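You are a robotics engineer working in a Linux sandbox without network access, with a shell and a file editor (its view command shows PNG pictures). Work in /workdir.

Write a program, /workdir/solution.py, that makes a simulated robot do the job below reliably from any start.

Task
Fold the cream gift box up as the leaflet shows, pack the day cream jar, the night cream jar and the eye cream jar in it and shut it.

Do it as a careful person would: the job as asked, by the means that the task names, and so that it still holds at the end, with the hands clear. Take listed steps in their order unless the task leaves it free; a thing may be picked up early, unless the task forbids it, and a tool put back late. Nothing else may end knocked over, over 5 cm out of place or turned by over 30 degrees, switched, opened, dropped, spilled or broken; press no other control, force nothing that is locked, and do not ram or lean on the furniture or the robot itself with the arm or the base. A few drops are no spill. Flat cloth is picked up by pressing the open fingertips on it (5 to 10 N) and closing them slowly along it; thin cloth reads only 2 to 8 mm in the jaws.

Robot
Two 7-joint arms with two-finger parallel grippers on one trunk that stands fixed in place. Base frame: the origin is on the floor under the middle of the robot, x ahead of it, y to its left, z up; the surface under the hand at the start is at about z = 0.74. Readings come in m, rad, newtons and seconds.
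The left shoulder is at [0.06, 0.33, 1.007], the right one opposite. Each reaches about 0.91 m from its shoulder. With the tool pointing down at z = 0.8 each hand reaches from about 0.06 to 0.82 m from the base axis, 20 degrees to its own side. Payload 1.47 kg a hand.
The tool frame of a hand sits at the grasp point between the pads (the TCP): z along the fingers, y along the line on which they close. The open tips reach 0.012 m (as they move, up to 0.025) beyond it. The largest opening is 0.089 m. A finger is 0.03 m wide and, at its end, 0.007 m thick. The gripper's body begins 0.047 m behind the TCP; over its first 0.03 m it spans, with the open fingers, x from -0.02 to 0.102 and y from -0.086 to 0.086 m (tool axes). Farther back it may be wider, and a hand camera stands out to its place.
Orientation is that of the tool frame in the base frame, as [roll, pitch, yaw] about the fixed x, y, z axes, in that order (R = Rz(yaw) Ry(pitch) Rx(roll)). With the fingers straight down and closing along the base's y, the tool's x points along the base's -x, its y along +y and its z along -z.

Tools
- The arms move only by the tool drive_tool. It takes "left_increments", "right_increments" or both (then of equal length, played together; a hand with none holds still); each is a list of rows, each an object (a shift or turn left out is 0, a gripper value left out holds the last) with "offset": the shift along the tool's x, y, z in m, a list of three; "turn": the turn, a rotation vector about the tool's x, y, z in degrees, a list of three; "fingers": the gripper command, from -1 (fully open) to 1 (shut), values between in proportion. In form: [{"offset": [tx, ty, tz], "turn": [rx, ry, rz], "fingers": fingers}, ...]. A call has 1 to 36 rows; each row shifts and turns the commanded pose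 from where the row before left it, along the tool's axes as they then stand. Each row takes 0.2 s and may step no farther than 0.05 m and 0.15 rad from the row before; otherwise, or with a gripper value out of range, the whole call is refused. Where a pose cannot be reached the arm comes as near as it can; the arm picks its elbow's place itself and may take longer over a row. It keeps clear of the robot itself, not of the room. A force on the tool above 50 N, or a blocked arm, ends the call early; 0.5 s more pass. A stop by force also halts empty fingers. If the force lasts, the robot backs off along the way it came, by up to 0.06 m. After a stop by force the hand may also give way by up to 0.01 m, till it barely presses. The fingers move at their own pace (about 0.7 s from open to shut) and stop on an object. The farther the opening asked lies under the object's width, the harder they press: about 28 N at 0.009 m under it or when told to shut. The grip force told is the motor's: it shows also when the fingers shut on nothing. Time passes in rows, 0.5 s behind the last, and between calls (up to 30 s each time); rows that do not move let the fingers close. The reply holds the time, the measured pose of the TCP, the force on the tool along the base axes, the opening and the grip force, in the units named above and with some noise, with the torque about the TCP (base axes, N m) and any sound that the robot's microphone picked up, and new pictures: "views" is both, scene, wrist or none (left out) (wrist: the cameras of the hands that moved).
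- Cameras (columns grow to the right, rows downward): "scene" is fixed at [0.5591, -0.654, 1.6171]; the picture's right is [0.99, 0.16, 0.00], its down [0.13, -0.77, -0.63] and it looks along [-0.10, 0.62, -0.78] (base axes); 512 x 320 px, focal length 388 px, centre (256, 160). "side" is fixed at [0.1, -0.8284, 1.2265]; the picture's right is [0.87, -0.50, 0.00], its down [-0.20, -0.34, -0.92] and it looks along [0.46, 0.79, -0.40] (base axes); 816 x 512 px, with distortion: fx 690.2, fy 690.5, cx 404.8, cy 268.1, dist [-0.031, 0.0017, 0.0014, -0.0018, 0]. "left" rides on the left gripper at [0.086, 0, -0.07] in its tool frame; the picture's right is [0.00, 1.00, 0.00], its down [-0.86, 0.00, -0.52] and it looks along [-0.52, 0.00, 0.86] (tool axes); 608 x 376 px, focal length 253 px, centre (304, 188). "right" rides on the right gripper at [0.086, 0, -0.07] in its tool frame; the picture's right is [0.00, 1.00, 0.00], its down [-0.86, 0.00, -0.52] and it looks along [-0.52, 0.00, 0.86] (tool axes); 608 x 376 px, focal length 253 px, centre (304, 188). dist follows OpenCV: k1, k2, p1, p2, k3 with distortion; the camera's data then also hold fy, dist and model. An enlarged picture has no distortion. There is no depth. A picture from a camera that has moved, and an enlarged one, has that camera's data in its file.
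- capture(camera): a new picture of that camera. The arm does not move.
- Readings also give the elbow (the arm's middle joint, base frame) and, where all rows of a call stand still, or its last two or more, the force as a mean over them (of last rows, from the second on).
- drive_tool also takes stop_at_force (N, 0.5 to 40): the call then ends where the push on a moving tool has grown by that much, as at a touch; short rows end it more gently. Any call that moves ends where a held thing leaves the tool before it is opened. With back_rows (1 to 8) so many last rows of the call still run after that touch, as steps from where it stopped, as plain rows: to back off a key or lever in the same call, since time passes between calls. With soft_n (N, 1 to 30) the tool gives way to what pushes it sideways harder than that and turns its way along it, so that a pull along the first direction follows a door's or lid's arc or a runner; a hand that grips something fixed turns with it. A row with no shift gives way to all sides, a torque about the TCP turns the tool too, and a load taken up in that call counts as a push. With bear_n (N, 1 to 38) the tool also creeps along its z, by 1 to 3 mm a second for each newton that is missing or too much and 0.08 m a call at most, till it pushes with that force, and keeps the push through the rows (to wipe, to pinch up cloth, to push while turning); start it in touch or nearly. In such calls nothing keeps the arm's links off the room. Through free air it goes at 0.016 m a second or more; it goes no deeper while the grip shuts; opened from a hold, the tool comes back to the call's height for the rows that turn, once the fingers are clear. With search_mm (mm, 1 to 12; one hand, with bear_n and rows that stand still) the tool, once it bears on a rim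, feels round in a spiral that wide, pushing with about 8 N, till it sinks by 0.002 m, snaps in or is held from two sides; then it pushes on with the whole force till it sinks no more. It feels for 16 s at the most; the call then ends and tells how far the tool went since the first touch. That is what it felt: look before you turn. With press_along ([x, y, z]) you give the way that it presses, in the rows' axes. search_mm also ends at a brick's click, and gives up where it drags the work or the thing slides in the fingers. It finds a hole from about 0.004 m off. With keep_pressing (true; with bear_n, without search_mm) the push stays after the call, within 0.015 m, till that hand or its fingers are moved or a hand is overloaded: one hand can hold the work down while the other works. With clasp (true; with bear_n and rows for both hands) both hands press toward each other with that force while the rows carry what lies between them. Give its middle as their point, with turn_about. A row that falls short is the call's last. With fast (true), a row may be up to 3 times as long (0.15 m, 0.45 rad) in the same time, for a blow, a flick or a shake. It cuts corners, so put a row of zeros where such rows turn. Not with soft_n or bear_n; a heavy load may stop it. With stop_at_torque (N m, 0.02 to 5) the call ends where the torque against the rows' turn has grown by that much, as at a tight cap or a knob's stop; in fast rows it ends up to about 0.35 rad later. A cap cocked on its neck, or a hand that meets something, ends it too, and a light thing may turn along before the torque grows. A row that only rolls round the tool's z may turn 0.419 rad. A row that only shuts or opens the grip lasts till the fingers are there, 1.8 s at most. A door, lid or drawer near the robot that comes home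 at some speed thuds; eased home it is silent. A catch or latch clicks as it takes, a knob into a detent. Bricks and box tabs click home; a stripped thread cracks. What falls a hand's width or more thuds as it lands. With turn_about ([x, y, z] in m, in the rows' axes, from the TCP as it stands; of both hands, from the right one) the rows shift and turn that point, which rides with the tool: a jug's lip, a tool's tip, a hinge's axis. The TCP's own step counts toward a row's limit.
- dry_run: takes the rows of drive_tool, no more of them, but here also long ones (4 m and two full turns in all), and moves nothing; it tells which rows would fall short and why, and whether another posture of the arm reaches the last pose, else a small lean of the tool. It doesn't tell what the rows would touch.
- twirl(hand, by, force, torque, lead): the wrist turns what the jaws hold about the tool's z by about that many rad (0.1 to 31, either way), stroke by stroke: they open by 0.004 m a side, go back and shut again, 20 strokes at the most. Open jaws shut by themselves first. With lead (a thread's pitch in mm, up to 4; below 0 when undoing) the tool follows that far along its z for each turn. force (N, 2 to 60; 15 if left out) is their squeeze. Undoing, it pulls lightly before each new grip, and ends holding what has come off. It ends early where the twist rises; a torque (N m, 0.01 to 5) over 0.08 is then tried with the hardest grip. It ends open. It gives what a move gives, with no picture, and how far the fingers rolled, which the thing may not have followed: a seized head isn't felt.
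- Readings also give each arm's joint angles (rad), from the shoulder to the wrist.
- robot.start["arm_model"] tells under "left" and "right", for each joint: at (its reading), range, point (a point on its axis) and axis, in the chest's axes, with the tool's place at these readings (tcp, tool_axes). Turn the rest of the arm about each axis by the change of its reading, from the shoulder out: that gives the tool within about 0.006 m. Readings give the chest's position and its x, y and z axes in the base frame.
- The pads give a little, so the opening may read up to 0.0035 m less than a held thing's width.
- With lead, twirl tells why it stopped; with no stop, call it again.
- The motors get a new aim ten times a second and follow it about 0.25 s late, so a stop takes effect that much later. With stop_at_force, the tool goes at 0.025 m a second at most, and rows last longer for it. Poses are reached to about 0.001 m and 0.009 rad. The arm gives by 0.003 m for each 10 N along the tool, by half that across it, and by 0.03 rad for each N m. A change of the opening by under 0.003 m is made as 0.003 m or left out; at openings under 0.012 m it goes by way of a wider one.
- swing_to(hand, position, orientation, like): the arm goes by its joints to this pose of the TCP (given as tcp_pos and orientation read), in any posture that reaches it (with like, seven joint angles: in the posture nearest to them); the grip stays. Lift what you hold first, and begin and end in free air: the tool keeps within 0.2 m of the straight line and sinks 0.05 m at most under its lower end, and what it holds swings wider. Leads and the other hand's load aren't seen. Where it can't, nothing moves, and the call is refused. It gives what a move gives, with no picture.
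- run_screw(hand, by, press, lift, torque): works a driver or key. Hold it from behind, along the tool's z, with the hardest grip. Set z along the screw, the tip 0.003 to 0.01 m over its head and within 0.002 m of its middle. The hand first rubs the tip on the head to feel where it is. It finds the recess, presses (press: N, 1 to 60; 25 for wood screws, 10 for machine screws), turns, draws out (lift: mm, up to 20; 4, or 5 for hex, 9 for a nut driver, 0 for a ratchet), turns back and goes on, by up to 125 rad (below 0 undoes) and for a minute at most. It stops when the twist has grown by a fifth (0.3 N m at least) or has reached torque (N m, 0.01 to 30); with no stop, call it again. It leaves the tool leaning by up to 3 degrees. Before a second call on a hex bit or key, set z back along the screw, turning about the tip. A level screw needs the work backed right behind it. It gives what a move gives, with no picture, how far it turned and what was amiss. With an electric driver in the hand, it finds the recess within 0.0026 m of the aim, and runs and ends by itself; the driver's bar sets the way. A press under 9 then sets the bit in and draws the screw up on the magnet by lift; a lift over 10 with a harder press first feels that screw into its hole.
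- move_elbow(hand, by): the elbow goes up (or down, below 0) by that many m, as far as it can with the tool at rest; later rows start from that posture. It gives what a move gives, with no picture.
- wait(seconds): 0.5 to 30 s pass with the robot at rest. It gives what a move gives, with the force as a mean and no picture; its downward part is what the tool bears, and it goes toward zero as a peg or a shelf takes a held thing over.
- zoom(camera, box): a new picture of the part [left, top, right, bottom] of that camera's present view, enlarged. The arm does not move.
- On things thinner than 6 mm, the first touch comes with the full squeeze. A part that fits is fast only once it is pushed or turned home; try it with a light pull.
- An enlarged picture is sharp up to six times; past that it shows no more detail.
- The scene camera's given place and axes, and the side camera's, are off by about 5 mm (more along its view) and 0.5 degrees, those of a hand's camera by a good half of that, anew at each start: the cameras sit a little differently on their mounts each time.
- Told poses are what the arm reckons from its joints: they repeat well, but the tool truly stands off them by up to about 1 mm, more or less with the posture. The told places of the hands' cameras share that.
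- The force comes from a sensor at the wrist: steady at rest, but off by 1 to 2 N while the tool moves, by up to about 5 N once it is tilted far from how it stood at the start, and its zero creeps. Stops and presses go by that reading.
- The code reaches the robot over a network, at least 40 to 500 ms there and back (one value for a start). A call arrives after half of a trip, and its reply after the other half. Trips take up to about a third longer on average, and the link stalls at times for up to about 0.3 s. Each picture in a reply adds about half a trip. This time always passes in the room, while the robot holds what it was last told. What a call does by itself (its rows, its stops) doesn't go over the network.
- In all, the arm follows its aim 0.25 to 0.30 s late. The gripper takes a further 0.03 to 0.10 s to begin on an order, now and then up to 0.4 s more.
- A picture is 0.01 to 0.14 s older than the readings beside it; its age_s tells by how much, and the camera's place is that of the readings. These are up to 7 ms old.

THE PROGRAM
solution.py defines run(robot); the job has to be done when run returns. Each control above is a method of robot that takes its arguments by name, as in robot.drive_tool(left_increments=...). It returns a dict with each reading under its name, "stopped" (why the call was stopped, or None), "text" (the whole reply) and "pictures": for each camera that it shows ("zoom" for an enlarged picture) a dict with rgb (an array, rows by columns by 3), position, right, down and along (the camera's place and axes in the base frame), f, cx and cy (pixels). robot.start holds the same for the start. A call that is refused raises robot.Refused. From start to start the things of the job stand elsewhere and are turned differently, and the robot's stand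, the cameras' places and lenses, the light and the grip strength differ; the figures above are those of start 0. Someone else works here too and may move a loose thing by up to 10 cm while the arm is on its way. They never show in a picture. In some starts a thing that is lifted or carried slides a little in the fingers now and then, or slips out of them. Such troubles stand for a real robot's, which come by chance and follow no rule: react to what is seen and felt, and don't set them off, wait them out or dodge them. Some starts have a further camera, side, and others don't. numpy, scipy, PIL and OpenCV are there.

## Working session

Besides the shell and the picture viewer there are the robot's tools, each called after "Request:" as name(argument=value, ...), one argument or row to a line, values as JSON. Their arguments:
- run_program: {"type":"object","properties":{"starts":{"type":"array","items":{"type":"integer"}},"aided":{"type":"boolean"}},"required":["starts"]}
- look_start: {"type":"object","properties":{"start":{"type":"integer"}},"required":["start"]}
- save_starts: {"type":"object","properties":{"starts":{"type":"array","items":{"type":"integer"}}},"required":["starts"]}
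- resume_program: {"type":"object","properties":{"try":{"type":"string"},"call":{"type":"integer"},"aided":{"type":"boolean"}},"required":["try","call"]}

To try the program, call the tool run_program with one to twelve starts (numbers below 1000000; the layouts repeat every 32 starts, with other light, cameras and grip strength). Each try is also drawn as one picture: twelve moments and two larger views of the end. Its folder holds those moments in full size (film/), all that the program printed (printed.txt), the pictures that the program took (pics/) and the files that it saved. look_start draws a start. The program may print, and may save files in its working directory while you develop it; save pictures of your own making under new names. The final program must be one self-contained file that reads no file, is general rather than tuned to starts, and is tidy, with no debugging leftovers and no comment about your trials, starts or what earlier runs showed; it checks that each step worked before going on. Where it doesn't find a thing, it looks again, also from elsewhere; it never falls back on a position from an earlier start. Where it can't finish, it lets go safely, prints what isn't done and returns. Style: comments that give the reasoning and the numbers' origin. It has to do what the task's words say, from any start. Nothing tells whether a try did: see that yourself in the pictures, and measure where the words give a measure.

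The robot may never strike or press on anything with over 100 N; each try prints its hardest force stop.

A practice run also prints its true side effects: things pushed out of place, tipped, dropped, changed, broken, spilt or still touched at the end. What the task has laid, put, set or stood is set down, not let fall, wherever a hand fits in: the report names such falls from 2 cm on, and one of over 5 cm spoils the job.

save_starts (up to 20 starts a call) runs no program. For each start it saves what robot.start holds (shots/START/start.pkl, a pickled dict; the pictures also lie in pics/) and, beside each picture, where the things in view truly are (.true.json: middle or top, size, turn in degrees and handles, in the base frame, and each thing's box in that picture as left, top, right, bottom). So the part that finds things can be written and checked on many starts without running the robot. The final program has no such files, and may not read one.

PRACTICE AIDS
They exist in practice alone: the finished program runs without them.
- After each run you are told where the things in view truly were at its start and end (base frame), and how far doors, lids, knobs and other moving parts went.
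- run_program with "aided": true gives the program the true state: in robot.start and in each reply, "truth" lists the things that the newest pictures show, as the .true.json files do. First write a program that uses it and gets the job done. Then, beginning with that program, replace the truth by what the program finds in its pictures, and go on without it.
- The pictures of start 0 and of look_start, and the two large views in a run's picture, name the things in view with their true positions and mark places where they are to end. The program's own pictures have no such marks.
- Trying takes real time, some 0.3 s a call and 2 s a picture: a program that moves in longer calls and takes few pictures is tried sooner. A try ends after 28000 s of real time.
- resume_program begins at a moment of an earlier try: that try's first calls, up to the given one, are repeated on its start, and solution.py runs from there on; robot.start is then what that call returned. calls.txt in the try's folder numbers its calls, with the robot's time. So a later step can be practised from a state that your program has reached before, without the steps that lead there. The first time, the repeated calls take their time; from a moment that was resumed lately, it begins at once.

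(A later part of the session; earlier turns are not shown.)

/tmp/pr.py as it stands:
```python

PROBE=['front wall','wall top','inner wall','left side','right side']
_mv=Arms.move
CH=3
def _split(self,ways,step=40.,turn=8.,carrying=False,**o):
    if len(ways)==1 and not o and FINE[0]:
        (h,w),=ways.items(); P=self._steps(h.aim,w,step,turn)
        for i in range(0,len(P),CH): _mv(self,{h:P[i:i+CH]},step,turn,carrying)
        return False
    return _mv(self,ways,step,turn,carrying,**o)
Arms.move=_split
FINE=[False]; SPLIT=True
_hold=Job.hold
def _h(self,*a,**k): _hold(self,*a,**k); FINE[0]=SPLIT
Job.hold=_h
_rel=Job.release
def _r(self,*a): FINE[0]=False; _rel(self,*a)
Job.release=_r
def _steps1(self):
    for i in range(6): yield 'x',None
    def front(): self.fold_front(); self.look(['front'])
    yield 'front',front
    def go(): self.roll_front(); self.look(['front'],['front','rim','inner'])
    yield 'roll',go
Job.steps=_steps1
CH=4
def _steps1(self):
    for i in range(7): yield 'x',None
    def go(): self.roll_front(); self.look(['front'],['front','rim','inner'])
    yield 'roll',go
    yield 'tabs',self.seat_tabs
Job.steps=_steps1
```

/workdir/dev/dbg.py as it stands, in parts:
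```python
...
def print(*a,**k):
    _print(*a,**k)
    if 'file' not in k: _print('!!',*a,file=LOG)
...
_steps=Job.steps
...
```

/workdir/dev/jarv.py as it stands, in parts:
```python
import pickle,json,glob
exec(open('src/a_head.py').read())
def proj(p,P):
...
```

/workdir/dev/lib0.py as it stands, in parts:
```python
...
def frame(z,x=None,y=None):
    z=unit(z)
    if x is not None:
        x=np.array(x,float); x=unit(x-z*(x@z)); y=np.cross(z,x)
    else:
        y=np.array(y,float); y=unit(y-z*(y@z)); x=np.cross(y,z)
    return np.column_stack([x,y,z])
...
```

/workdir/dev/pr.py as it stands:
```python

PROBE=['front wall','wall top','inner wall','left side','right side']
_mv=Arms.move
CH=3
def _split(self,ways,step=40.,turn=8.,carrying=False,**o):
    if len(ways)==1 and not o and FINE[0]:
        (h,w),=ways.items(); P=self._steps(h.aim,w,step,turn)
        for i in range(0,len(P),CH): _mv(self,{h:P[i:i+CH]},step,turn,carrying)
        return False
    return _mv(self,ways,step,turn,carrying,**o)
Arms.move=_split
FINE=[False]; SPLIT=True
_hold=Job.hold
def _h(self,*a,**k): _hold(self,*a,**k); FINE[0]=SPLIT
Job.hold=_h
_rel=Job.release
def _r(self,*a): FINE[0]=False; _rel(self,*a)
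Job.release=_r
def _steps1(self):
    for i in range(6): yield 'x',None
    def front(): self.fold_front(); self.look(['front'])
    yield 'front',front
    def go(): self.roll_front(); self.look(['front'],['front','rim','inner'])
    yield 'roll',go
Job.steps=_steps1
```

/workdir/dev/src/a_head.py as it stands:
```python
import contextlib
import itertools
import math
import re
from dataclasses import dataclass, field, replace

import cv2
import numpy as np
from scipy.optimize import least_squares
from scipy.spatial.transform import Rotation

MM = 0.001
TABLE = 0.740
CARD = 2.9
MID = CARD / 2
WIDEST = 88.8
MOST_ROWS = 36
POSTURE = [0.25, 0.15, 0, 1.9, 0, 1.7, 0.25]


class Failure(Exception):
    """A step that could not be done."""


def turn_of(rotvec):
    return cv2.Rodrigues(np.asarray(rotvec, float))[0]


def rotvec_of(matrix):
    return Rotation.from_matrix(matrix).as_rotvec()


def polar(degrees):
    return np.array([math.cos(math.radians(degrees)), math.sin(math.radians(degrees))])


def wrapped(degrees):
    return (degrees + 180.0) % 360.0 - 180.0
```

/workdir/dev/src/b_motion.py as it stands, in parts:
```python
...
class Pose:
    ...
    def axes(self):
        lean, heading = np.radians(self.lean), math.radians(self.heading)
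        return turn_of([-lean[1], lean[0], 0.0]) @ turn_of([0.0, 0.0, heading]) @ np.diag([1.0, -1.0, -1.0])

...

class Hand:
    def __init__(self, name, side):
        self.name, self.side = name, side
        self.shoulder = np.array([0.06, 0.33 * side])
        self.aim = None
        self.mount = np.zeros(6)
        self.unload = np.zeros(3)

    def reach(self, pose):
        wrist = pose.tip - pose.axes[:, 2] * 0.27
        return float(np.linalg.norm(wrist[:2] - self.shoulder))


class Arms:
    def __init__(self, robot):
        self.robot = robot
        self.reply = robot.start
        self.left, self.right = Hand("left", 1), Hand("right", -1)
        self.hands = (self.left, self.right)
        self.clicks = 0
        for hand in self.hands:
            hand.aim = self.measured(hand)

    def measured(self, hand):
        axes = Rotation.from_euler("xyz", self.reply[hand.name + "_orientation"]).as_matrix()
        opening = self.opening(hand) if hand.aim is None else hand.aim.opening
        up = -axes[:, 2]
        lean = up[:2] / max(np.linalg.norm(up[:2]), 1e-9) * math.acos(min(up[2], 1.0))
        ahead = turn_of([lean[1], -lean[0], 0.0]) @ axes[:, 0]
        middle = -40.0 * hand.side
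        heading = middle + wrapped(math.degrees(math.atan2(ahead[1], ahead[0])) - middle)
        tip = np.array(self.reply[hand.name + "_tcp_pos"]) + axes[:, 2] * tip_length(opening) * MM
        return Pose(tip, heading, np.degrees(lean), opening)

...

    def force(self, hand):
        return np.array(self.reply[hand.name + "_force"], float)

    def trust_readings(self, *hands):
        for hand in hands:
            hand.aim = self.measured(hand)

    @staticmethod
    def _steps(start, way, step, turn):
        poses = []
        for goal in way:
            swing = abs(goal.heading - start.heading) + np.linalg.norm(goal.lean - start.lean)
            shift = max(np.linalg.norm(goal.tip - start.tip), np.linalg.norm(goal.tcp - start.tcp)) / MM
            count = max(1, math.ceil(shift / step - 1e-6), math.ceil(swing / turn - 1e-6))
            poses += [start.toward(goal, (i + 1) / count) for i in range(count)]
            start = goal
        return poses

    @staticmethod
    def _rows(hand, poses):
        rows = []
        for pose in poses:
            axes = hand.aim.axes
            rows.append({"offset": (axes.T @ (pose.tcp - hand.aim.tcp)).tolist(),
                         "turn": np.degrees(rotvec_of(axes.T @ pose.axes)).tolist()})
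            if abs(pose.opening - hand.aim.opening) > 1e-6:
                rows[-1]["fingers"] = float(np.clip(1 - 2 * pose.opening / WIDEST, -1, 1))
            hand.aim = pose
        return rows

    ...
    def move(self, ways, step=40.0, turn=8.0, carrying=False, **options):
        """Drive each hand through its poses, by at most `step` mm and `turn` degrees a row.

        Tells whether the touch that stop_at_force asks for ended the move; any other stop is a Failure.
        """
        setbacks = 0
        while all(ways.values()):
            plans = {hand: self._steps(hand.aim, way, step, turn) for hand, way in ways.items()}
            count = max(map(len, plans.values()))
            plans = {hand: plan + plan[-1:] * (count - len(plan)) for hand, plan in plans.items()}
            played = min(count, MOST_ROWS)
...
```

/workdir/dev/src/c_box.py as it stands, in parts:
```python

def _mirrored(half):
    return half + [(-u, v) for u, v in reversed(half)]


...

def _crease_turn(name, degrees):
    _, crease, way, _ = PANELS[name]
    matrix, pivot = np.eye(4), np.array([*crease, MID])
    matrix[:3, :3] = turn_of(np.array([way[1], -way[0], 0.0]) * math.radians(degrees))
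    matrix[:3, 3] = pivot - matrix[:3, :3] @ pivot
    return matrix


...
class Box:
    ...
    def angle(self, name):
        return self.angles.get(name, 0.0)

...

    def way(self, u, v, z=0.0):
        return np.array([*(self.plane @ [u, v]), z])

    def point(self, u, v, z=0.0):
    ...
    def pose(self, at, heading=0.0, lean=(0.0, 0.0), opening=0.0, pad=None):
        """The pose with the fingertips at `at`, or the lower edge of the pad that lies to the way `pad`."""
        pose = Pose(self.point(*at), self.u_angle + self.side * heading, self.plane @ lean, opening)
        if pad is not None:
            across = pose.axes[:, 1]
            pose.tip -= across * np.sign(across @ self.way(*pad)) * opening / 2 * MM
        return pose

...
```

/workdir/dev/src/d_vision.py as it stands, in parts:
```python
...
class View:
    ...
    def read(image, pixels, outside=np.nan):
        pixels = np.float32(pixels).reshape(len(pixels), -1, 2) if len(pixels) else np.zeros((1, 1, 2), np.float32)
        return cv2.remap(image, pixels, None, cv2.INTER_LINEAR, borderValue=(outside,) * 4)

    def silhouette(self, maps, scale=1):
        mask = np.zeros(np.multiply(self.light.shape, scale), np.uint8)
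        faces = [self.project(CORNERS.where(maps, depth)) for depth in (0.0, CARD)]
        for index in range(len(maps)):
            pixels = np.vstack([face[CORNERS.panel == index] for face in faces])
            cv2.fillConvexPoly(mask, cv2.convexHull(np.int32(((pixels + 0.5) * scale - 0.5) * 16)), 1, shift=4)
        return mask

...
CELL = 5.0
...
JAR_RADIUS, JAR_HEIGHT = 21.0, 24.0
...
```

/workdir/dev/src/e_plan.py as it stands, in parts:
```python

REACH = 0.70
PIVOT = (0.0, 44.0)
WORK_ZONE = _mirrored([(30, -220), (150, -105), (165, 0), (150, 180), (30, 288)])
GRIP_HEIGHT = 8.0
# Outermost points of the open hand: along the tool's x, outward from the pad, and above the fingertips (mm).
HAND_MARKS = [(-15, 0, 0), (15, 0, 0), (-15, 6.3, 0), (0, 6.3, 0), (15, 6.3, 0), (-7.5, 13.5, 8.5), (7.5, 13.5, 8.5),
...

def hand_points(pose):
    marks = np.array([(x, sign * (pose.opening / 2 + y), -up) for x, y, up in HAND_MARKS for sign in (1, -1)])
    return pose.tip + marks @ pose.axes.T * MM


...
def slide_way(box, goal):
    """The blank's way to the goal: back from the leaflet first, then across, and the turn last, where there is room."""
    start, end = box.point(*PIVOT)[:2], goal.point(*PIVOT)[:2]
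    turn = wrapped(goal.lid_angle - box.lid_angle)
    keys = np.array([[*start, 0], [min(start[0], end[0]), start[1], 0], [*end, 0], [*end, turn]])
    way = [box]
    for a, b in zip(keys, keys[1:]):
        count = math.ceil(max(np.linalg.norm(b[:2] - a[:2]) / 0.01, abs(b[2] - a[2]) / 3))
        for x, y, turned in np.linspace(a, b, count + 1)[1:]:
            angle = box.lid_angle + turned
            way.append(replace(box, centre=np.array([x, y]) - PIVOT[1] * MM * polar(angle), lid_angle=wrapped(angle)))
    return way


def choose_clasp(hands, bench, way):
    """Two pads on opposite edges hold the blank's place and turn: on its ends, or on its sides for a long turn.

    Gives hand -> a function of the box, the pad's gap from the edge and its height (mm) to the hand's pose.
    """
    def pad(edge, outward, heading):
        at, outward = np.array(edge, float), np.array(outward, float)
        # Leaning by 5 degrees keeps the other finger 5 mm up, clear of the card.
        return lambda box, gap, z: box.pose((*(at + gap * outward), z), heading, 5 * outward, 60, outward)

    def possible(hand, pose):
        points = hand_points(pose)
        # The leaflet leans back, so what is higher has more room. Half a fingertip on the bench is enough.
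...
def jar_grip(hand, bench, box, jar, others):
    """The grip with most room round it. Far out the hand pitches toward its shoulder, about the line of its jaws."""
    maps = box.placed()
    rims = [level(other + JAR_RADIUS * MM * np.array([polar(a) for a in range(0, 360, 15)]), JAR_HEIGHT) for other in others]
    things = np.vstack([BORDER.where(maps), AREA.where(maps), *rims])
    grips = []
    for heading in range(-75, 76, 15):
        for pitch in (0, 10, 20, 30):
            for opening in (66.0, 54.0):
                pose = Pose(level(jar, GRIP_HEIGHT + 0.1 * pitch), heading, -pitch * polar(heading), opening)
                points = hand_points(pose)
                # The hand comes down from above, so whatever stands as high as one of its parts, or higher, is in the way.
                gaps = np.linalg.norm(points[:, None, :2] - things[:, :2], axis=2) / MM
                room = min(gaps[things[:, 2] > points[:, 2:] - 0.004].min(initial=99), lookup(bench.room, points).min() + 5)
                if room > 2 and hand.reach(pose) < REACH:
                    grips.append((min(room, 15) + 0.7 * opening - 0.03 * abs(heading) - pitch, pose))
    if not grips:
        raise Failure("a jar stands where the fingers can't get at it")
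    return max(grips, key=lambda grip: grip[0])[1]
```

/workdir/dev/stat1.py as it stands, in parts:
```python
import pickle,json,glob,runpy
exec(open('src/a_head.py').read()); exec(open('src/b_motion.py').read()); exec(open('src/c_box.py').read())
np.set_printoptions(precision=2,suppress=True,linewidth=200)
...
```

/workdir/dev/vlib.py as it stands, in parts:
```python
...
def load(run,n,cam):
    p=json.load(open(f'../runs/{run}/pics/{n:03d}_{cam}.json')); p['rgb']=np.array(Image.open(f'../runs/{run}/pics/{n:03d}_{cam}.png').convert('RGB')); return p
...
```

```bash
cd /workdir/dev; cat src/d_vision.py; cat dbg.py
```

```text
class Marks:
    """Points fixed on the panels (mm on the flat blank)."""

    def __init__(self, rows):
        rows = np.array(rows, float)
        self.panel, self.at = rows[:, 0].astype(int), rows[:, 1:3]

    def where(self, maps, depth=MID, shift=0.0):
        flat = np.column_stack([self.at + shift, np.broadcast_to(depth, len(self.at)), np.ones(len(self.at))])
        return np.einsum("nij,nj->ni", maps[self.panel], flat)


def _marks():
    corners, border, along, cut, area = [], [], [], [], []
    outlines = [np.array(panel[3], np.float32) for panel in PANELS.values()]
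    for index, outline in enumerate(outlines):
        corners += [(index, *corner) for corner in outline]
        for a, b in zip(outline, np.roll(outline, -1, 0)):
            length = np.linalg.norm(b - a)
            count = int(length / 6)
            for point in a + np.outer((np.arange(count) + 0.5) / max(count, 1), b - a):
                border.append((index, *point))
                along.append((b - a) / length)
                cut.append(all(cv2.pointPolygonTest(other, tuple(point), True) < -0.1
                               for other in outlines if other is not outline))
        area += [(index, u, v) for u in range(-132, 133, 8) for v in range(-144, 237, 8)
                 if cv2.pointPolygonTest(outline, (u, v), False) > 0]
    return Marks(corners), Marks(border), np.array(along), np.array(cut), Marks(area)


CORNERS, BORDER, BORDER_WAY, BORDER_IS_CUT, AREA = _marks()


class View:
    """One picture of a hand camera, reduced to what doesn't depend on light and colour cast.

    mount    the error of the camera's told place (mm) and axes (degrees), in its own axes
    warmth   log(red / blue), scaled to 0 on the blue-grey bench and 1 on card; white comes to about 0.75
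    light    brightness as a share of the bench's
    """

    def __init__(self, picture, mount):
        self.mount = mount
        self.place = np.array(picture["position"], float)
        self.axes = np.column_stack([picture["right"], picture["down"], picture["along"]])
        self.focal, self.middle = picture["f"], np.array([picture["cx"], picture["cy"]]) - 0.5
        self.rgb = cv2.GaussianBlur(picture["rgb"].astype(np.float32) + 1, (0, 0), 0.6)
        warm, light = np.log(self.rgb[..., 0] / self.rgb[..., 2]), self.rgb.mean(2)
        # The bench is the bluest large thing in view; the black fingers have no colour to go by.
        lit = light > 0.45 * np.percentile(light, 80)
        bench = lit & (abs(warm - np.percentile(warm[lit], 15)) < 0.06)
        self.tint = np.median(self.rgb[bench], axis=0)
        self.warmth = (warm - math.log(self.tint[0] / self.tint[2])) / 0.36
        self.light = light / self.tint.mean()
        black = cv2.morphologyEx(np.uint8(self.light < 0.45), cv2.MORPH_OPEN, np.ones((9, 9), np.uint8))
        self.hidden = cv2.dilate(black, np.ones((9, 9), np.uint8)) > 0
        self.warmth[self.hidden] = np.nan
        # Thin dark lines: the open flutes of a cut edge.
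        self.dark = np.clip(cv2.morphologyEx(np.log(self.light), cv2.MORPH_BLACKHAT, np.ones((7, 7), np.uint8)), 0, 0.5) * 2
        # +1 on card, -1 on the bench, 0 on white and grey things and where nothing is seen.
        self.evidence = np.nan_to_num(np.interp(self.warmth, [0.25, 0.5, 0.75, 0.95], [-1, 0, 0, 1])).astype(np.float32)

    def project(self, points):
        local = ((points - self.place) @ self.axes - self.mount[:3] * MM) @ turn_of(np.radians(self.mount[3:]))
        return local[..., :2] / np.maximum(local[..., 2:], 0.01) * self.focal + self.middle

    @staticmethod
    def read(image, pixels, outside=np.nan):
        pixels = np.float32(pixels).reshape(len(pixels), -1, 2) if len(pixels) else np.zeros((1, 1, 2), np.float32)
        return cv2.remap(image, pixels, None, cv2.INTER_LINEAR, borderValue=(outside,) * 4)

    def silhouette(self, maps, scale=1):
        mask = np.zeros(np.multiply(self.light.shape, scale), np.uint8)
        faces = [self.project(CORNERS.where(maps, depth)) for depth in (0.0, CARD)]
        for index in range(len(maps)):
            pixels = np.vstack([face[CORNERS.panel == index] for face in faces])
            cv2.fillConvexPoly(mask, cv2.convexHull(np.int32(((pixels + 0.5) * scale - 0.5) * 16)), 1, shift=4)
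        return mask

    def outline(self, box, reach):
        """Match the box's outline to the steps from card to bench within `reach` pixels of it.

        Gives the border marks used, their depth in the card, their normals, the steps' places, and
        the share of the outline that the picture bears out.
        """
        maps = box.placed()
        covered = self.silhouette(maps, 3)
        faces = np.array([self.project(BORDER.where(maps, depth)) for depth in (0.0, CARD)])
        tangent = self.project(BORDER.where(maps, CARD, BORDER_WAY)) - faces[1]
        normal = tangent[:, ::-1] * [1, -1] / np.linalg.norm(tangent, axis=1, keepdims=True)
        mark = np.tile(np.arange(len(normal)), 2)
        normal = np.vstack([normal, -normal])
        upper = np.einsum("ni,ni->n", faces[1, mark] - faces[0, mark], normal) > 0
        start = faces[upper.astype(int), mark]
        beyond = start[:, None] + normal[:, None] * np.array([1.2, 2.5, 4.0])[:, None]
        free = self.read(covered, beyond * 3 + 1, 1).max(1) == 0
        mark, normal, upper, start = mark[free], normal[free], upper[free], start[free]
        if not len(mark):
            return mark, upper, normal, start, np.zeros(0)
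        offsets = np.arange(-reach - 2, reach + 2.1, 0.5)
        line = self.read(self.warmth, start[:, None] + normal[:, None] * offsets[:, None])
        inside, outside = line[:, 4:-5], line[:, 5:-4]
        step = (inside >= 0.5) & (outside < 0.5) & (line[:, :-9] > 0.7) & (abs(line[:, 9:]) < 0.3)
        places = np.where(step, offsets[4:-5] + 0.5 * (inside - 0.5) / np.maximum(inside - outside, 1e-6), np.inf)
        found = places[np.arange(len(mark)), abs(places).argmin(1)]
        inner, outer = self.read(self.evidence, start[:, None] + normal[:, None] * np.array([[-3.0], [3.0]]), 0.0).T
        verdicts = np.where(abs(found) < 2, 1.0, np.where((inner < -0.5) | (outer > 0.5), 0.0, np.nan))
        hit = np.isfinite(found)
        return (mark[hit], upper[hit] * CARD, normal[hit], start[hit] + normal[hit] * found[hit, None],
                verdicts[np.isfinite(verdicts)])


def fit(views, box, creases=(), mounts=(), reaches=(12, 8, 5, 3, 3)):
    """Draw the box's place, the named creases and the given camera mounts onto the outlines in the views."""
    first = box
    # What the pictures leave open stays near its start: 15 degrees for a crease; the mounts' spread is the maker's.
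    spread = np.array([100.0] * 3 + [15.0] * len(creases) + ([3.0] * 3 + [0.3] * 3) * len(mounts))

    def apply(values):
        for index, mount in enumerate(mounts):
            mount[:] = values[3 + len(creases):][6 * index:6 * index + 6]
        moved = replace(first, centre=first.centre + values[:2] * MM, lid_angle=wrapped(first.lid_angle + values[2]))
        return moved.bent({name: first.angle(name) + change for name, change in zip(creases, values[3:])})

    def misses(values, matches, softness):
        maps = apply(values).placed()
        faces = [BORDER.where(maps, depth) for depth in (0.0, CARD)]
        gaps = [np.einsum("ni,ni->n", view.project(np.where(depth[:, None] > 0, faces[1][mark], faces[0][mark])) - found, normal)
                for view, (mark, depth, normal, found, _) in zip(views, matches)]
        gaps = np.concatenate(gaps) / softness
        return np.concatenate([np.sign(gaps) * np.sqrt(np.log1p(gaps ** 2)) * softness, values / spread])

    values = np.concatenate([np.zeros(3 + len(creases)), *mounts])
    for reach in reaches:
        matches = [view.outline(box, reach) for view in views]
        values = least_squares(misses, values, args=(matches, reach / 3), x_scale=spread, max_nfev=8).x
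        box = apply(values)
    return box


def agreement(views, box):
    """The share of the box's outline that the views bear out; NaN if they show too little of it."""
    verdicts = np.concatenate([view.outline(box, 3)[4] for view in views])
    return verdicts.mean() if len(verdicts) >= 40 else math.nan


CELL = 5.0
GRID = np.stack(np.meshgrid(np.arange(0.05, 1.1, CELL * MM), np.arange(-0.7, 0.7, CELL * MM), indexing="ij"), -1)


def level(xy, height):
    return np.concatenate([xy, np.full((*xy.shape[:-1], 1), TABLE + height * MM)], -1)


def search(views, box, turns):
    """Find the box anywhere on the bench: slide it, layer by layer, over what the views show at each height."""
    marks = AREA.where(replace(box, centre=np.zeros(2), lid_angle=0.0).placed())
    layers = np.round((marks[:, 2] - TABLE) / 0.015).astype(int)
    evidence = {}
    for layer in set(layers):
        seen = np.array([view.read(view.evidence, view.project(level(GRID, CARD + 15 * layer)), 0.0) for view in views])
        # One view of bare bench proves that nothing is there.
        evidence[layer] = np.where(seen.min(0) < -0.5, -1.0, seen.max(0)).astype(np.float32)
    best = (-np.inf, box)
    for angle in box.lid_angle + np.asarray(turns):
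        cells = np.int32(np.round(marks[:, :2] @ [polar(angle), polar(angle + 90)] / (CELL * MM))) + 55
        score = 0.0
        for layer, shown in evidence.items():
            kernel = np.zeros((111, 111), np.float32)
            np.add.at(kernel, tuple(cells[layers == layer].T), 1.0)
            score = score + cv2.filter2D(shown, -1, kernel, borderType=cv2.BORDER_CONSTANT)
        if score.max() > best[0]:
            best = score.max(), replace(box, centre=GRID.reshape(-1, 2)[score.argmax()], lid_angle=wrapped(angle))
    return best[1]


def scan(views, box, creases, step):
    """The angles at which a panel, or a chain of panels, best fills the card in the views.

    The cut edge of a lone panel should also lie on a dark line: it may stand before other card.
    """
    own = list(PANELS).index("base" if creases[0] == "tilt" else creases[0])
    loose = creases[0].endswith(("side", "ear", "wing", "flap"))
    edge = (BORDER.panel == own) & BORDER_IS_CUT & loose
    # An area mark stands for 64 square mm, some 45 pixels from the usual distance.
    size = 45.0 * np.sum(AREA.panel == own)

    def score(trial):
        maps, total = trial.placed(), 0.0
        for view in views:
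            total += view.evidence[view.silhouette(maps) > 0].sum() / size
            if loose:
                total += view.read(view.dark, view.project(BORDER.where(maps)[edge]), 0.0).mean()
        return total

    # Only a loose panel can stand much beyond square; the walls and the lid meet other card there.
    angles = np.arange(0.0, 121 if loose else 97, step)
    return max((box.bent(dict(zip(creases, trial))) for trial in itertools.product(angles, repeat=len(creases))), key=score)


def measure(views, box, doubtful):
    """Scan the doubtful creases and fit the rest, coarsely and then finely."""
    for step in (6, 2):
        for crease in doubtful:
            box = scan(views, box, [crease], step)
        # Big panels that rest on nothing sink back slowly, so their angles are fitted along with the place.
        big = ("far side", "near side", "front", "tilt", "back", "lid")
        box = fit(views, box, [crease for crease in big if 12 < box.angle(crease) < 87])
    return box


def recognise(views, box, doubtful=(), chain=()):
    """The box as the views show it. If it isn't as expected, it has been moved, or the `chain` of panels has sprung open."""
    def merit(trial):
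        return np.nan_to_num(agreement(views, trial))

    def measured_from(start):
        found = measure(views, start, doubtful)
        if chain and merit(found) < 0.93:
            found = max(found, measure(views, scan(views, start, chain, 12), chain), key=merit)
        return found

    best = measured_from(box)
    if merit(best) < 0.85:
        best = max(best, measured_from(search(views, box, range(0, 360, 4))), key=merit)
    return best


def lid_angle_by_print(views, box):
    """The lid's angle at which two views agree on the print on it, and how well they do (up to 1)."""
    u, v = np.meshgrid(np.arange(-70.0, 70), np.arange(120.0, 195))
    flat = np.stack([u, v, 0 * u, 0 * u + 1], -1)
    matches = []
    for angle in np.arange(60, 100, 0.5):
        points = flat @ box.bent({"lid": angle}).placed()[list(PANELS).index("lid")].T
        a, b = (view.read(view.light, view.project(points), 1.0) for view in views)
        a, b = (cv2.GaussianBlur(c, (0, 0), 1.5) - cv2.GaussianBlur(c, (0, 0), 5) for c in (a, b))
        # The cameras stand apart along v, so height shows along v alone; across, allow 2 mm for their mounts.
        matches.append((cv2.matchTemplate(a, b[:, 2:-2], cv2.TM_CCORR_NORMED).max(), angle))
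    return max(matches)[::-1]


JAR_RADIUS, JAR_HEIGHT = 21.0, 24.0
# The way from white to each lid's colour (gold, dark blue, pink) in log(red / green) and log(green / blue), and how
# far along it that colour begins: blue has to be bluer than the bench, which lies 0.2 that way.
JARS = {"day": ((0.25, 0.97), 0.15), "night": ((-0.64, -0.77), 0.28), "eye": ((0.93, -0.37), 0.1)}


def find_jar(views, name, near=(0.55, 0.0), span=(400, 600)):
    """The middle of the named jar within `span` mm of `near`, or None.

    Its top is a white label, 30 mm across, in a metallic ring. Where the ring glares white as well,
    the jar shows as a bright disc with the lid's colour round it.
    """
    ranges = (middle + np.arange(-half - 30, half + 30, 1.5) * MM for middle, half in zip(near, span))
    grid = np.stack(np.meshgrid(*ranges, indexing="ij"), -1)
    x, y = np.mgrid[-19:20, -19:20] * 1.5
    radius, sector = np.hypot(x, y), np.int32((np.arctan2(y, x) / math.pi + 1) * 3) % 6

    def mean(image, inner, outer, part=True):
        mask = (radius > inner) & (radius < outer) & part
        return cv2.filter2D(image, -1, np.float32(mask / mask.sum()), borderType=cv2.BORDER_CONSTANT)

    finds, (way, least) = [], JARS[name]
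    for view in views:
        logs = np.log(view.rgb / view.tint)
        hue = logs[..., :2] - logs[..., 1:] - 0.14
        strength, along = np.linalg.norm(hue, axis=2), hue @ way
        images = (np.clip((along - least) / 0.15, 0, 1) * (along > 0.88 * strength),
                  np.clip((0.2 - strength) / 0.1, 0, 1) * (view.light > 0.9),
                  view.light > 1.3)
        pixels = view.project(level(grid, JAR_HEIGHT))
        colour, white, bright = (view.read(np.float32(image), pixels, 0.0) for image in images)
        parts = np.array([mean(colour, 16, 20, sector == k) for k in range(6)])
        ringed = np.minimum(parts.mean(0), parts.min(0) + 0.5) * mean(white, 9, 14)
        glaring = (mean(bright, 15, 20) - 2 * mean(bright, 22, 28)) * np.minimum(mean(colour, 15, 28) / 0.1, 1) * mean(bright, 0, 14)
        score = np.maximum(ringed, 0.8 * glaring)
        if score.max() > 0.45:
            peak = grid.reshape(-1, 2)[score.argmax()]
            weight = np.maximum(score - 0.8 * score.max(), 0) * (np.linalg.norm(grid - peak, axis=2) < 0.01)
            # The clearest and nearest view measures best.
            finds.append((score.max() / np.linalg.norm(view.place - level(peak, 0)), np.average(grid.reshape(-1, 2), 0, weight.ravel())))
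    return max(finds, key=lambda find: find[0])[1] if finds else None


def stamp(mask, polygon):
    """Fill a polygon (base frame, m) in a mask laid out like GRID."""
    cells = (np.asarray(polygon)[:, :2] - GRID[0, 0]) / (CELL * MM)
    cv2.fillConvexPoly(mask, cv2.convexHull(np.int32(cells[:, ::-1] * 16)), 1, shift=4)


def footprint(box):
    mask, corners = np.zeros(GRID.shape[:2], np.uint8), CORNERS.where(box.placed())
    for index in range(len(PANELS)):
        stamp(mask, corners[CORNERS.panel == index])
    return mask


def distances(mask):
    """For each cell the distance to the nearest marked one (mm)."""
    return cv2.distanceTransform(np.uint8(mask == 0), cv2.DIST_L2, cv2.DIST_MASK_PRECISE) * CELL


def lookup(image, points):
    cells = np.int32(np.round((np.asarray(points)[..., :2] - GRID[0, 0]) / (CELL * MM)))
    return image[tuple(np.moveaxis(np.clip(cells, 0, np.subtract(image.shape, 1)), -1, 0))]


class Bench:
    """edge: the x of the bench's front edge; room: each cell's distance (mm) from whatever else stands there or wasn't seen."""

    def __init__(self, views, box, jars):
        warmth = np.array([view.read(view.warmth, view.project(level(GRID, 0.0))) for view in views])
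        bare = cv2.morphologyEx(np.uint8(np.any(abs(warmth) < 0.22, 0)), cv2.MORPH_OPEN, np.ones((3, 3), np.uint8))
        # The edge runs along y. Counted toward the robot, it is the last row in which more bench shows
        # than floor, whose warmth lies between 0.3 and 0.6.
        middle = warmth[:, :, abs(GRID[0, :, 1]) < 0.45]
        lead = (abs(middle) < 0.17).sum((0, 2)) - ((middle > 0.2) & (middle < 0.65)).sum((0, 2))
        row = lead.argmax()
        while row > 0 and lead[row - 1] > 20:
            row -= 1
        self.edge = GRID[row, 0, 0]
        free = (bare > 0) | (GRID[..., 0] < self.edge + 0.015) | (distances(footprint(box)) < 15)
        for jar in jars:
            free |= np.linalg.norm(GRID - jar, axis=2) < 0.05
        self.room = distances(cv2.morphologyEx(np.uint8(~free), cv2.MORPH_OPEN, np.ones((5, 5), np.uint8)))

# ---------------- dev only
import pickle, time
np.set_printoptions(precision=1, suppress=True, linewidth=200)
LOG=open('log.txt','w',buffering=1)
def log(*a): print(*a,file=LOG)
_print=print
def print(*a,**k):
    _print(*a,**k)
    if 'file' not in k: _print('!!',*a,file=LOG)
PIV={'back wall':(0,56.6),'front wall':(0,-56.6),'left side':(-91.5,0),'right side':(91.5,0)}
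class Spy:
    def __init__(s, robot):
        s.r=robot; s.start=robot.start; s.Refused=robot.Refused; s.truth={}; s.fresh={}; s.n=0; s.note(robot.start)
    def note(s, rep):
        s.t=rep.get('time_s',getattr(s,'t',0) if 't' in vars(s) else 0)
        T={t['name'].replace('cream gift box ',''):t for t in rep.get('truth',[]) or []}
        for k,t in T.items():
            if k.endswith('jar') or k=='cream gift box':
                o=s.truth.get(k)
                if o and np.linalg.norm(np.subtract(o['centre'],t['centre']))>.02: log(f'  [{s.n}] moved',k,o['centre'],t['centre'],t['yaw'],t['tilt'])
        s.truth.update(T); s.fresh.update({k:(s.n,t) for k,t in T.items()})
        if rep.get('stopped'): log(f'  [{s.n}] STOP',rep['stopped'])
        for l in rep.get('text','').split('\n'):
            if any(k in l.lower() for k in('sound','click','short','heard','thud','note','could not','reach')): log(f'  [{s.n}] TEXT',l[:200])
        return rep
    def __getattr__(s,k):
        def f(**kw):
            s.n+=1
            rep=s.note(getattr(s.r,k)(**kw))
            if k=='drive_tool':
                for h in('left','right'):
                    F=np.array(rep[h+'_force'])
                    if np.linalg.norm(F)>32: log(f'  [{s.n}] force',h,F)
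                    j=np.array(rep[h+'_joint angles'])
                    if (abs(j[6])>2.95 or abs(j[0])>2.9) and s.n>vars(s).get('jn',0)+25: s.jn=s.n; log(f'  [{s.n}] joints',h,j)
                if globals().get('PROBE') and s.job.box is not None: s.probe(rep)
            return rep
        return f
    def probe(s,rep):
        T={t['name'].replace('cream gift box ',''):t for t in s.r.capture(camera='scene').get('truth',[])}; b=s.job.box; out=f'   p[{s.n}]'
        for k in PROBE:
            if k in T: out+=f" {''.join(w[0] for w in k.split())}={T[k]['now']:.0f}"
        if 'cream gift box' in T: out+=f" box {b.local(T['cream gift box']['centre'])}"
        for h in s.job.arms.hands:
            F=np.array(rep[h.name+'_force']); ax=Rotation.from_euler('xyz',rep[h.name+'_orientation']).as_matrix(); tip=np.array(rep[h.name+'_tcp_pos'])+ax[:,2]*tip_length(h.aim.opening)*MM
            if tip[2]<.86: out+=f" | {h.name[0]} {np.r_[b.local(tip),(tip[2]-TABLE)/MM]} F{np.r_[b.plane.T@F[:2],F[2]].round(0)} w{rep[h.name+'_width']*1000:.0f}"
        log(out)
    def now(s): return {k:t for k,(n,t) in s.fresh.items() if n>=s.n-1}
    def true_box(s):
        T=s.now(); t=s.truth['cream gift box']; A=[(0,0)];B=[t['centre'][:2]]; piv=PIV
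        if t['tilt']>8: A=[];B=[];piv={'back wall':(0,56.5),'lid':(0,99.6),'lid flap':(0,202.7),'left lid wing':(-87,151.5),'right lid wing':(87,151.5)}
        for k,v in piv.items():
            if k in T: A.append(v);B.append(T[k]['pivot'][:2])
        A=np.array(A)/1000;B=np.array(B); a=A-A.mean(0);c=B-B.mean(0)
        th=math.atan2((a[:,0]*c[:,1]-a[:,1]*c[:,0]).sum(),(a*c).sum()) if len(A)>2 else math.radians(t['yaw'])
        R=np.array([[math.cos(th),-math.sin(th)],[math.sin(th),math.cos(th)]])
        return B.mean(0)-R@A.mean(0),wrapped(math.degrees(th)+90)
def report(job,tag,views=None):
    r=job.arms.robot; b=job.box; out=f'[{r.n}] t={r.t:.0f} {tag} at {b.centre*1000} {b.lid_angle:.1f}'
    if views: out+=f' agree {agreement(views,b):.2f}'
    if r.truth:
        c,a=r.true_box(); out+=f' err {b.plane.T@(b.centre-c)*1000} {wrapped(b.lid_angle-a):.1f}'
        far,near=('right','left')[::b.side]; T=r.now()
        for k in list(PANELS)[1:]+['tilt']:
            n={'front':'front wall','rim':'wall top','inner':'inner wall','back':'back wall','flap':'lid flap'}.get(k,k.replace('far',far).replace('near',near).replace('wing','lid wing'))
            v=r.truth['cream gift box']['tilt'] if k=='tilt' else T[n]['now']-(r.truth['cream gift box']['tilt'] if k=='back' else 0) if n in T else None
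            if v is None: continue
            old=r.__dict__.setdefault('old',{})
            if abs(v-old.get(k,(0,0))[0])>1.9 or abs(b.angle(k)-old.get(k,(0,0))[1])>2.9:
                old[k]=(v,b.angle(k)); out+=f" {''.join(w[0] for w in k.split()) if ' ' in k else k}={v:.0f}({b.angle(k):.0f})"
    log(out)
    pickle.dump(dict(box=vars(job.box),place=vars(job.place),edge=job.bench.edge,room=job.bench.room.astype(np.float16),plain={k:v for k,v in vars(job).items() if k not in('arms','box','place','bench')},clicks=job.arms.clicks,mounts=[h.mount for h in job.arms.hands],openings=[h.aim.opening for h in job.arms.hands],n=r.n),open(f'state{r.n}.pkl','wb'))
def _wrap(name,after):
    old=getattr(Job,name)
    def new(self,*a,**k):
        res=old(self,*a,**k)
        try: after(self,res,*a)
        except Exception as e: log('LOGERR',name,repr(e))
        return res
    setattr(Job,name,new)
_wrap('look',lambda j,v,*a:report(j,'look',v))
_wrap('survey',lambda j,v:(report(j,'survey'),log('  edge',j.bench.edge,'place',j.place.centre*1000,'side',j.box.side,{n:((p-j.arms.robot.truth[n+' cream jar']['centre'][:2])*1000 if j.arms.robot.truth else p*1000) for n,p in j.jars.items()})))
JL=open('joints.txt','w',buffering=1)
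_wrap('travel',lambda j,r,g:_print(j.arms.robot.n,*[f"{h.name[0]} {(h.aim.tip*1000).round()} h{h.aim.heading:.0f} {np.array(j.arms.reply[h.name+'_joint angles'])} el{np.array(j.arms.reply[h.name+'_elbow'])[2]*100:.0f} d{np.linalg.norm(j.arms.measured(h).tip-h.aim.tip)*1000:.0f}" for h in g],file=JL))
_wrap('lift',lambda j,off,*a:log(f'  [{j.arms.robot.n}] off {off:.1f}'))
_wrap('pick',lambda j,r,n:log(f'  [{j.arms.robot.n}] picked {n} w={j.arms.opening(r):.1f} head {r.aim.heading}',(r.aim.tip[:2]-j.arms.robot.truth[n+' cream jar']['centre'][:2])*1000 if j.arms.robot.truth else ''))
def _cu(self,*hands):
    views=self.views(*hands); seen=fit(views,self.box); ag=agreement(views,seen); d=np.linalg.norm(seen.centre-self.box.centre)*1000
    if not(ag>.75 and d<4): log(f'  [{self.arms.robot.n}] unmoved? agree {ag:.2f} d {d:.1f}')
    if ag<.5 or d>10: raise Failure('the box has been moved')
Job.check_unmoved=_cu
_wrap('lid_closure',lambda j,r,v:log('  shut?',r,lid_angle_by_print(v,j.box)))
_sw=Arms.swing
def _swl(self,hand,pose):
    j=np.array(self.reply[hand.name+'_joint angles']); t=self.robot.t
    try: _sw(self,hand,pose)
    except Failure as e: log('  swing refused',e); raise
    if t>5: _print(self.robot.n,'swing',hand.name,j,'->',np.array(self.reply[hand.name+'_joint angles']),f'{self.robot.t-t:.1f}s',file=JL)
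Arms.swing=_swl
_steps=Job.steps
RESUME=globals().get('RESUME')
def _logged(self):
    for i,(what,how) in enumerate(_steps(self)):
        if RESUME and i<RESUME[1]: continue
        yield what,(lambda i=i,what=what,how=how:(log(f'== {i} {what}'),how()))
Job.steps=_logged
_init=Job.__init__
def _resumed(self,robot):
    _init(self,robot); robot.job=self
    if RESUME:
        S=pickle.loads(RESUME[0]); self.box=Box(**S['box']); self.place=Box(**S['place']); self.bench=Bench.__new__(Bench); self.bench.edge=S['edge']; self.bench.room=S['room'].astype(np.float32)
        vars(self).update(S['plain']); self.arms.clicks=S['clicks']; robot.n=S['n']
        for h,m,o in zip(self.arms.hands,S['mounts'],S['openings']): h.mount[:]=m; h.aim.opening=o
Job.__init__=_resumed
_run=run
def run(robot): _run(Spy(robot))
```

```bash
cd /workdir/dev; cp -r src src_bak052; cat > /tmp/ed1.py <<'EOF'
import re
def sub(path, pairs):
    s=open(path).read()
    for a,b in pairs:
        assert s.count(a)==1,(path,s.count(a),a)
        s=s.replace(a,b)
    open(path,'w').write(s)

sub('src/a_head.py',[
("import contextlib\n", '''"""Fold the cream gift box as its leaflet shows, pack the three cream jars in it and shut it.

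The leaflet's order is: sides up, ears in, front wall up and rolled over the ears till its tabs are in
their slots, back wall up, lid wings and flap folded, lid tucked in. The jars go in before the last.

The box is kept as a model of hinged panels, which is fitted to the hand cameras' pictures after every
step; a step is repeated until they show it done. One hand holds the card down while the other folds.
A crease of this card springs back by 50 to 60 degrees, so a panel is bent that far beyond where it is to stay.

Places in the base frame are in m, all other lengths in mm, and angles in degrees.
"""
import contextlib
'''),
("TABLE = 0.740\nCARD = 2.9\n", "TABLE = 0.740  # the bench top's given height; where the last mm matters, it is felt\nCARD = 2.9  # the card's thickness; a crease hinges in its mid-plane\n"),
("WIDEST = 88.8\nMOST_ROWS = 36\n", "WIDEST = 88.8  # what the open gripper reads\nMOST_ROWS = 36  # in one call of drive_tool\n# Joint angles with the elbow up and the wrist mid-range: from here the bench is reached without meeting a joint's stop.\n"),
("def polar(degrees):\n", 'def polar(degrees):\n    """The unit vector at that angle."""\n'),
])

sub('src/b_motion.py',[
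("class Hand:\n", '''class Hand:
    """What is known of one arm.

    side    +1 for the left, -1 for the right
    aim     the pose last commanded; a loaded arm stands off it, which is how it presses
    mount   its camera's mounting error (see View)
    unload  the shift that ends the push of a hand that holds the card down
    """

'''),
("    def reach(self, pose):\n", '    def reach(self, pose):\n        """How far out from the shoulder the wrist, 0.27 m behind the fingertips, has to go."""\n'),
("class Arms:\n", 'class Arms:\n    """Turns poses into drive_tool\'s increments, and keeps the latest readings and a count of the clicks heard."""\n\n'),
("        middle = -40.0 * hand.side\n", "        middle = -40.0 * hand.side  # headings are counted both ways from the middle of the wrist's range\n"),
("    def force(self, hand):\n        return np.array(self.reply[hand.name + \"_force\"], float)\n\n", ""),
("    def trust_readings(self, *hands):\n", '    def trust_readings(self, *hands):\n        """Reckon on from where the hands are, as after a stop, where they give way."""\n'),
("    def _steps(start, way, step, turn):\n", '    def _steps(start, way, step, turn):\n        """The way cut into poses that lie no more than `step` mm and `turn` degrees apart."""\n'),
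("    def _rows(hand, poses):\n", '    def _rows(hand, poses):\n        """The increments through these poses; the hand\'s aim goes along."""\n'),
('''        """Drive each hand through its poses, by at most `step` mm and `turn` degrees a row.
''','''        """Drive each hand through its poses, by at most `step` mm and `turn` degrees a row (the limits are 50 and 8.6).
'''),
])

sub('src/c_box.py',[
("def _mirrored(half):\n", 'def _mirrored(half):\n    """A whole outline from its half on the side of +u."""\n'),
("def _crease_turn(name, degrees):\n", 'def _crease_turn(name, degrees):\n    """The 4x4 map that folds a panel up about its crease."""\n'),
("    def way(self, u, v, z=0.0):\n", '    def way(self, u, v, z=0.0):\n        """A direction or shift of this frame, in the base\'s axes."""\n'),
])

sub('src/d_vision.py',[
("def _marks():\n", '''def _marks():
    """The panels' corners; points 6 mm apart on their borders, with the border's way there and whether it is
    a cut edge or a crease; and points 8 mm apart all over them."""
'''),
("    def read(image, pixels, outside=np.nan):\n", '    def read(image, pixels, outside=np.nan):\n        """The image\'s values at these pixel places."""\n'),
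("    def silhouette(self, maps, scale=1):\n", '    def silhouette(self, maps, scale=1):\n        """The pixels that the placed panels cover, `scale` times as fine as the picture\'s."""\n'),
("        mark = np.tile(np.arange(len(normal)), 2)\n", "        # Either side of a border may be outline: there the face that sticks out farther counts, if no card lies beyond it.\n        mark = np.tile(np.arange(len(normal)), 2)\n"),
("        offsets = np.arange(-reach - 2, reach + 2.1, 0.5)\n", "        # A step is where the warmth falls through one half, with card 2 pixels before it and bench 2 pixels after.\n        offsets = np.arange(-reach - 2, reach + 2.1, 0.5)\n"),
("        inner, outer = self.read(", "        # A mark is borne out by a step near it, and refuted by bench inside it or card outside; others tell nothing.\n        inner, outer = self.read("),
("        gaps = np.concatenate(gaps) / softness\n", "        gaps = np.concatenate(gaps) / softness  # Cauchy's loss, so that a wrong match hardly pulls\n"),
("        # The bench is the bluest large thing in view; the black fingers have no colour to go by.\n", "        # The bench is the bluest large thing in view; the black fingers have no colour to go by. Card is warmer by 0.36.\n"),
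("CELL = 5.0\n", "# The map of the bench: 5 mm cells over all that the arms reach.\nCELL = 5.0\n"),
("def level(xy, height):\n", 'def level(xy, height):\n    """The points that many mm over the bench."""\n'),
("        cells = np.int32(np.round(marks[:, :2] @ [polar(angle), polar(angle + 90)] / (CELL * MM))) + 55\n", "        # 55 cells from its middle hold the blank however it is turned.\n        cells = np.int32(np.round(marks[:, :2] @ [polar(angle), polar(angle + 90)] / (CELL * MM))) + 55\n"),
('''    """The lid's angle at which two views agree on the print on it, and how well they do (up to 1)."""
''','''    """The lid's angle at which two views agree on the print on it, and how well they do (up to 1).

    A lid that is nearly shut lies within the box's outline, so the outline can't tell its angle.
    """
'''),
("JAR_RADIUS, JAR_HEIGHT = 21.0, 24.0\n", "JAR_RADIUS, JAR_HEIGHT = 21.0, 24.0  # the three jars are of one size\n"),
("    ranges = (middle + np.arange(", "    # The views are laid out on the level of the jars' tops, 1.5 mm a cell, where a jar is round and of known size.\n    ranges = (middle + np.arange("),
("        hue = logs[..., :2] - logs[..., 1:] - 0.14\n", "        hue = logs[..., :2] - logs[..., 1:] - 0.14  # counted from white, which is that much warmer than the bench\n"),
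("        parts = np.array(", "        # The colour has to go all round, which the leaflet's print and the card don't offer.\n        parts = np.array("),
("def footprint(box):\n", 'def footprint(box):\n    """The cells under the box."""\n'),
("def lookup(image, points):\n", 'def lookup(image, points):\n    """The map\'s values at these points."""\n'),
("        free = (bare > 0) |", "        # The blank and the jars get moved, so they don't count; nor do specks under 25 mm.\n        free = (bare > 0) |"),
])

sub('src/e_plan.py',[
("REACH = 0.70\nPIVOT = (0.0, 44.0)\n", "REACH = 0.70  # of the wrist from the shoulder, on the level, with the elbow still a little bent\nPIVOT = (0.0, 44.0)  # the middle of the flat blank: turned about it, the blank needs least room\n# What the card and the low parts of the hands sweep while folding, in the box's frame.\n"),
("GRIP_HEIGHT = 8.0\n", "GRIP_HEIGHT = 8.0  # of the fingertips on a jar: the pads hold its upper 16 mm\n"),
("def hand_points(pose):\n", 'def hand_points(pose):\n    """The hand\'s outermost points in the base frame."""\n'),
("        count = math.ceil(max(np.linalg.norm(b[:2] - a[:2]) / 0.01, abs(b[2] - a[2]) / 3))\n", "        # 10 mm or 3 degrees a row: slow enough for the two arms to keep step.\n        count = math.ceil(max(np.linalg.norm(b[:2] - a[:2]) / 0.01, abs(b[2] - a[2]) / 3))\n"),
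("    Gives hand -> a function of the box, the pad's gap from the edge and its height (mm) to the hand's pose.\n",
 "    Gives, for each hand, its pose as a function of the box, the pad's gap from the edge and its height;\n    and the part of the way that this hold can go.\n"),
("                    grips.append((min(room, 15)", "                    # A wide opening forgives most, and pitch is the last resort.\n                    grips.append((min(room, 15)"),
])
EOF
python3 /tmp/ed1.py; grep -n "\.force(" src/*.py dbg.py pr.py mock2.py; python3 - <<'EOF'
import glob,json
z=set()
for f in glob.glob('/workdir/shots/*/pics/*scene*.true.json'):
    d=json.load(open(f))
    T=d if isinstance(d,list) else d.get('things',d)
    for t in T:
        if isinstance(t,dict) and 'jar' in t.get('name',''): z.add(round(t['centre'][2],4))
print(len(glob.glob('/workdir/shots/*')),z)
EOF
```

```text
32 {0.752}
```

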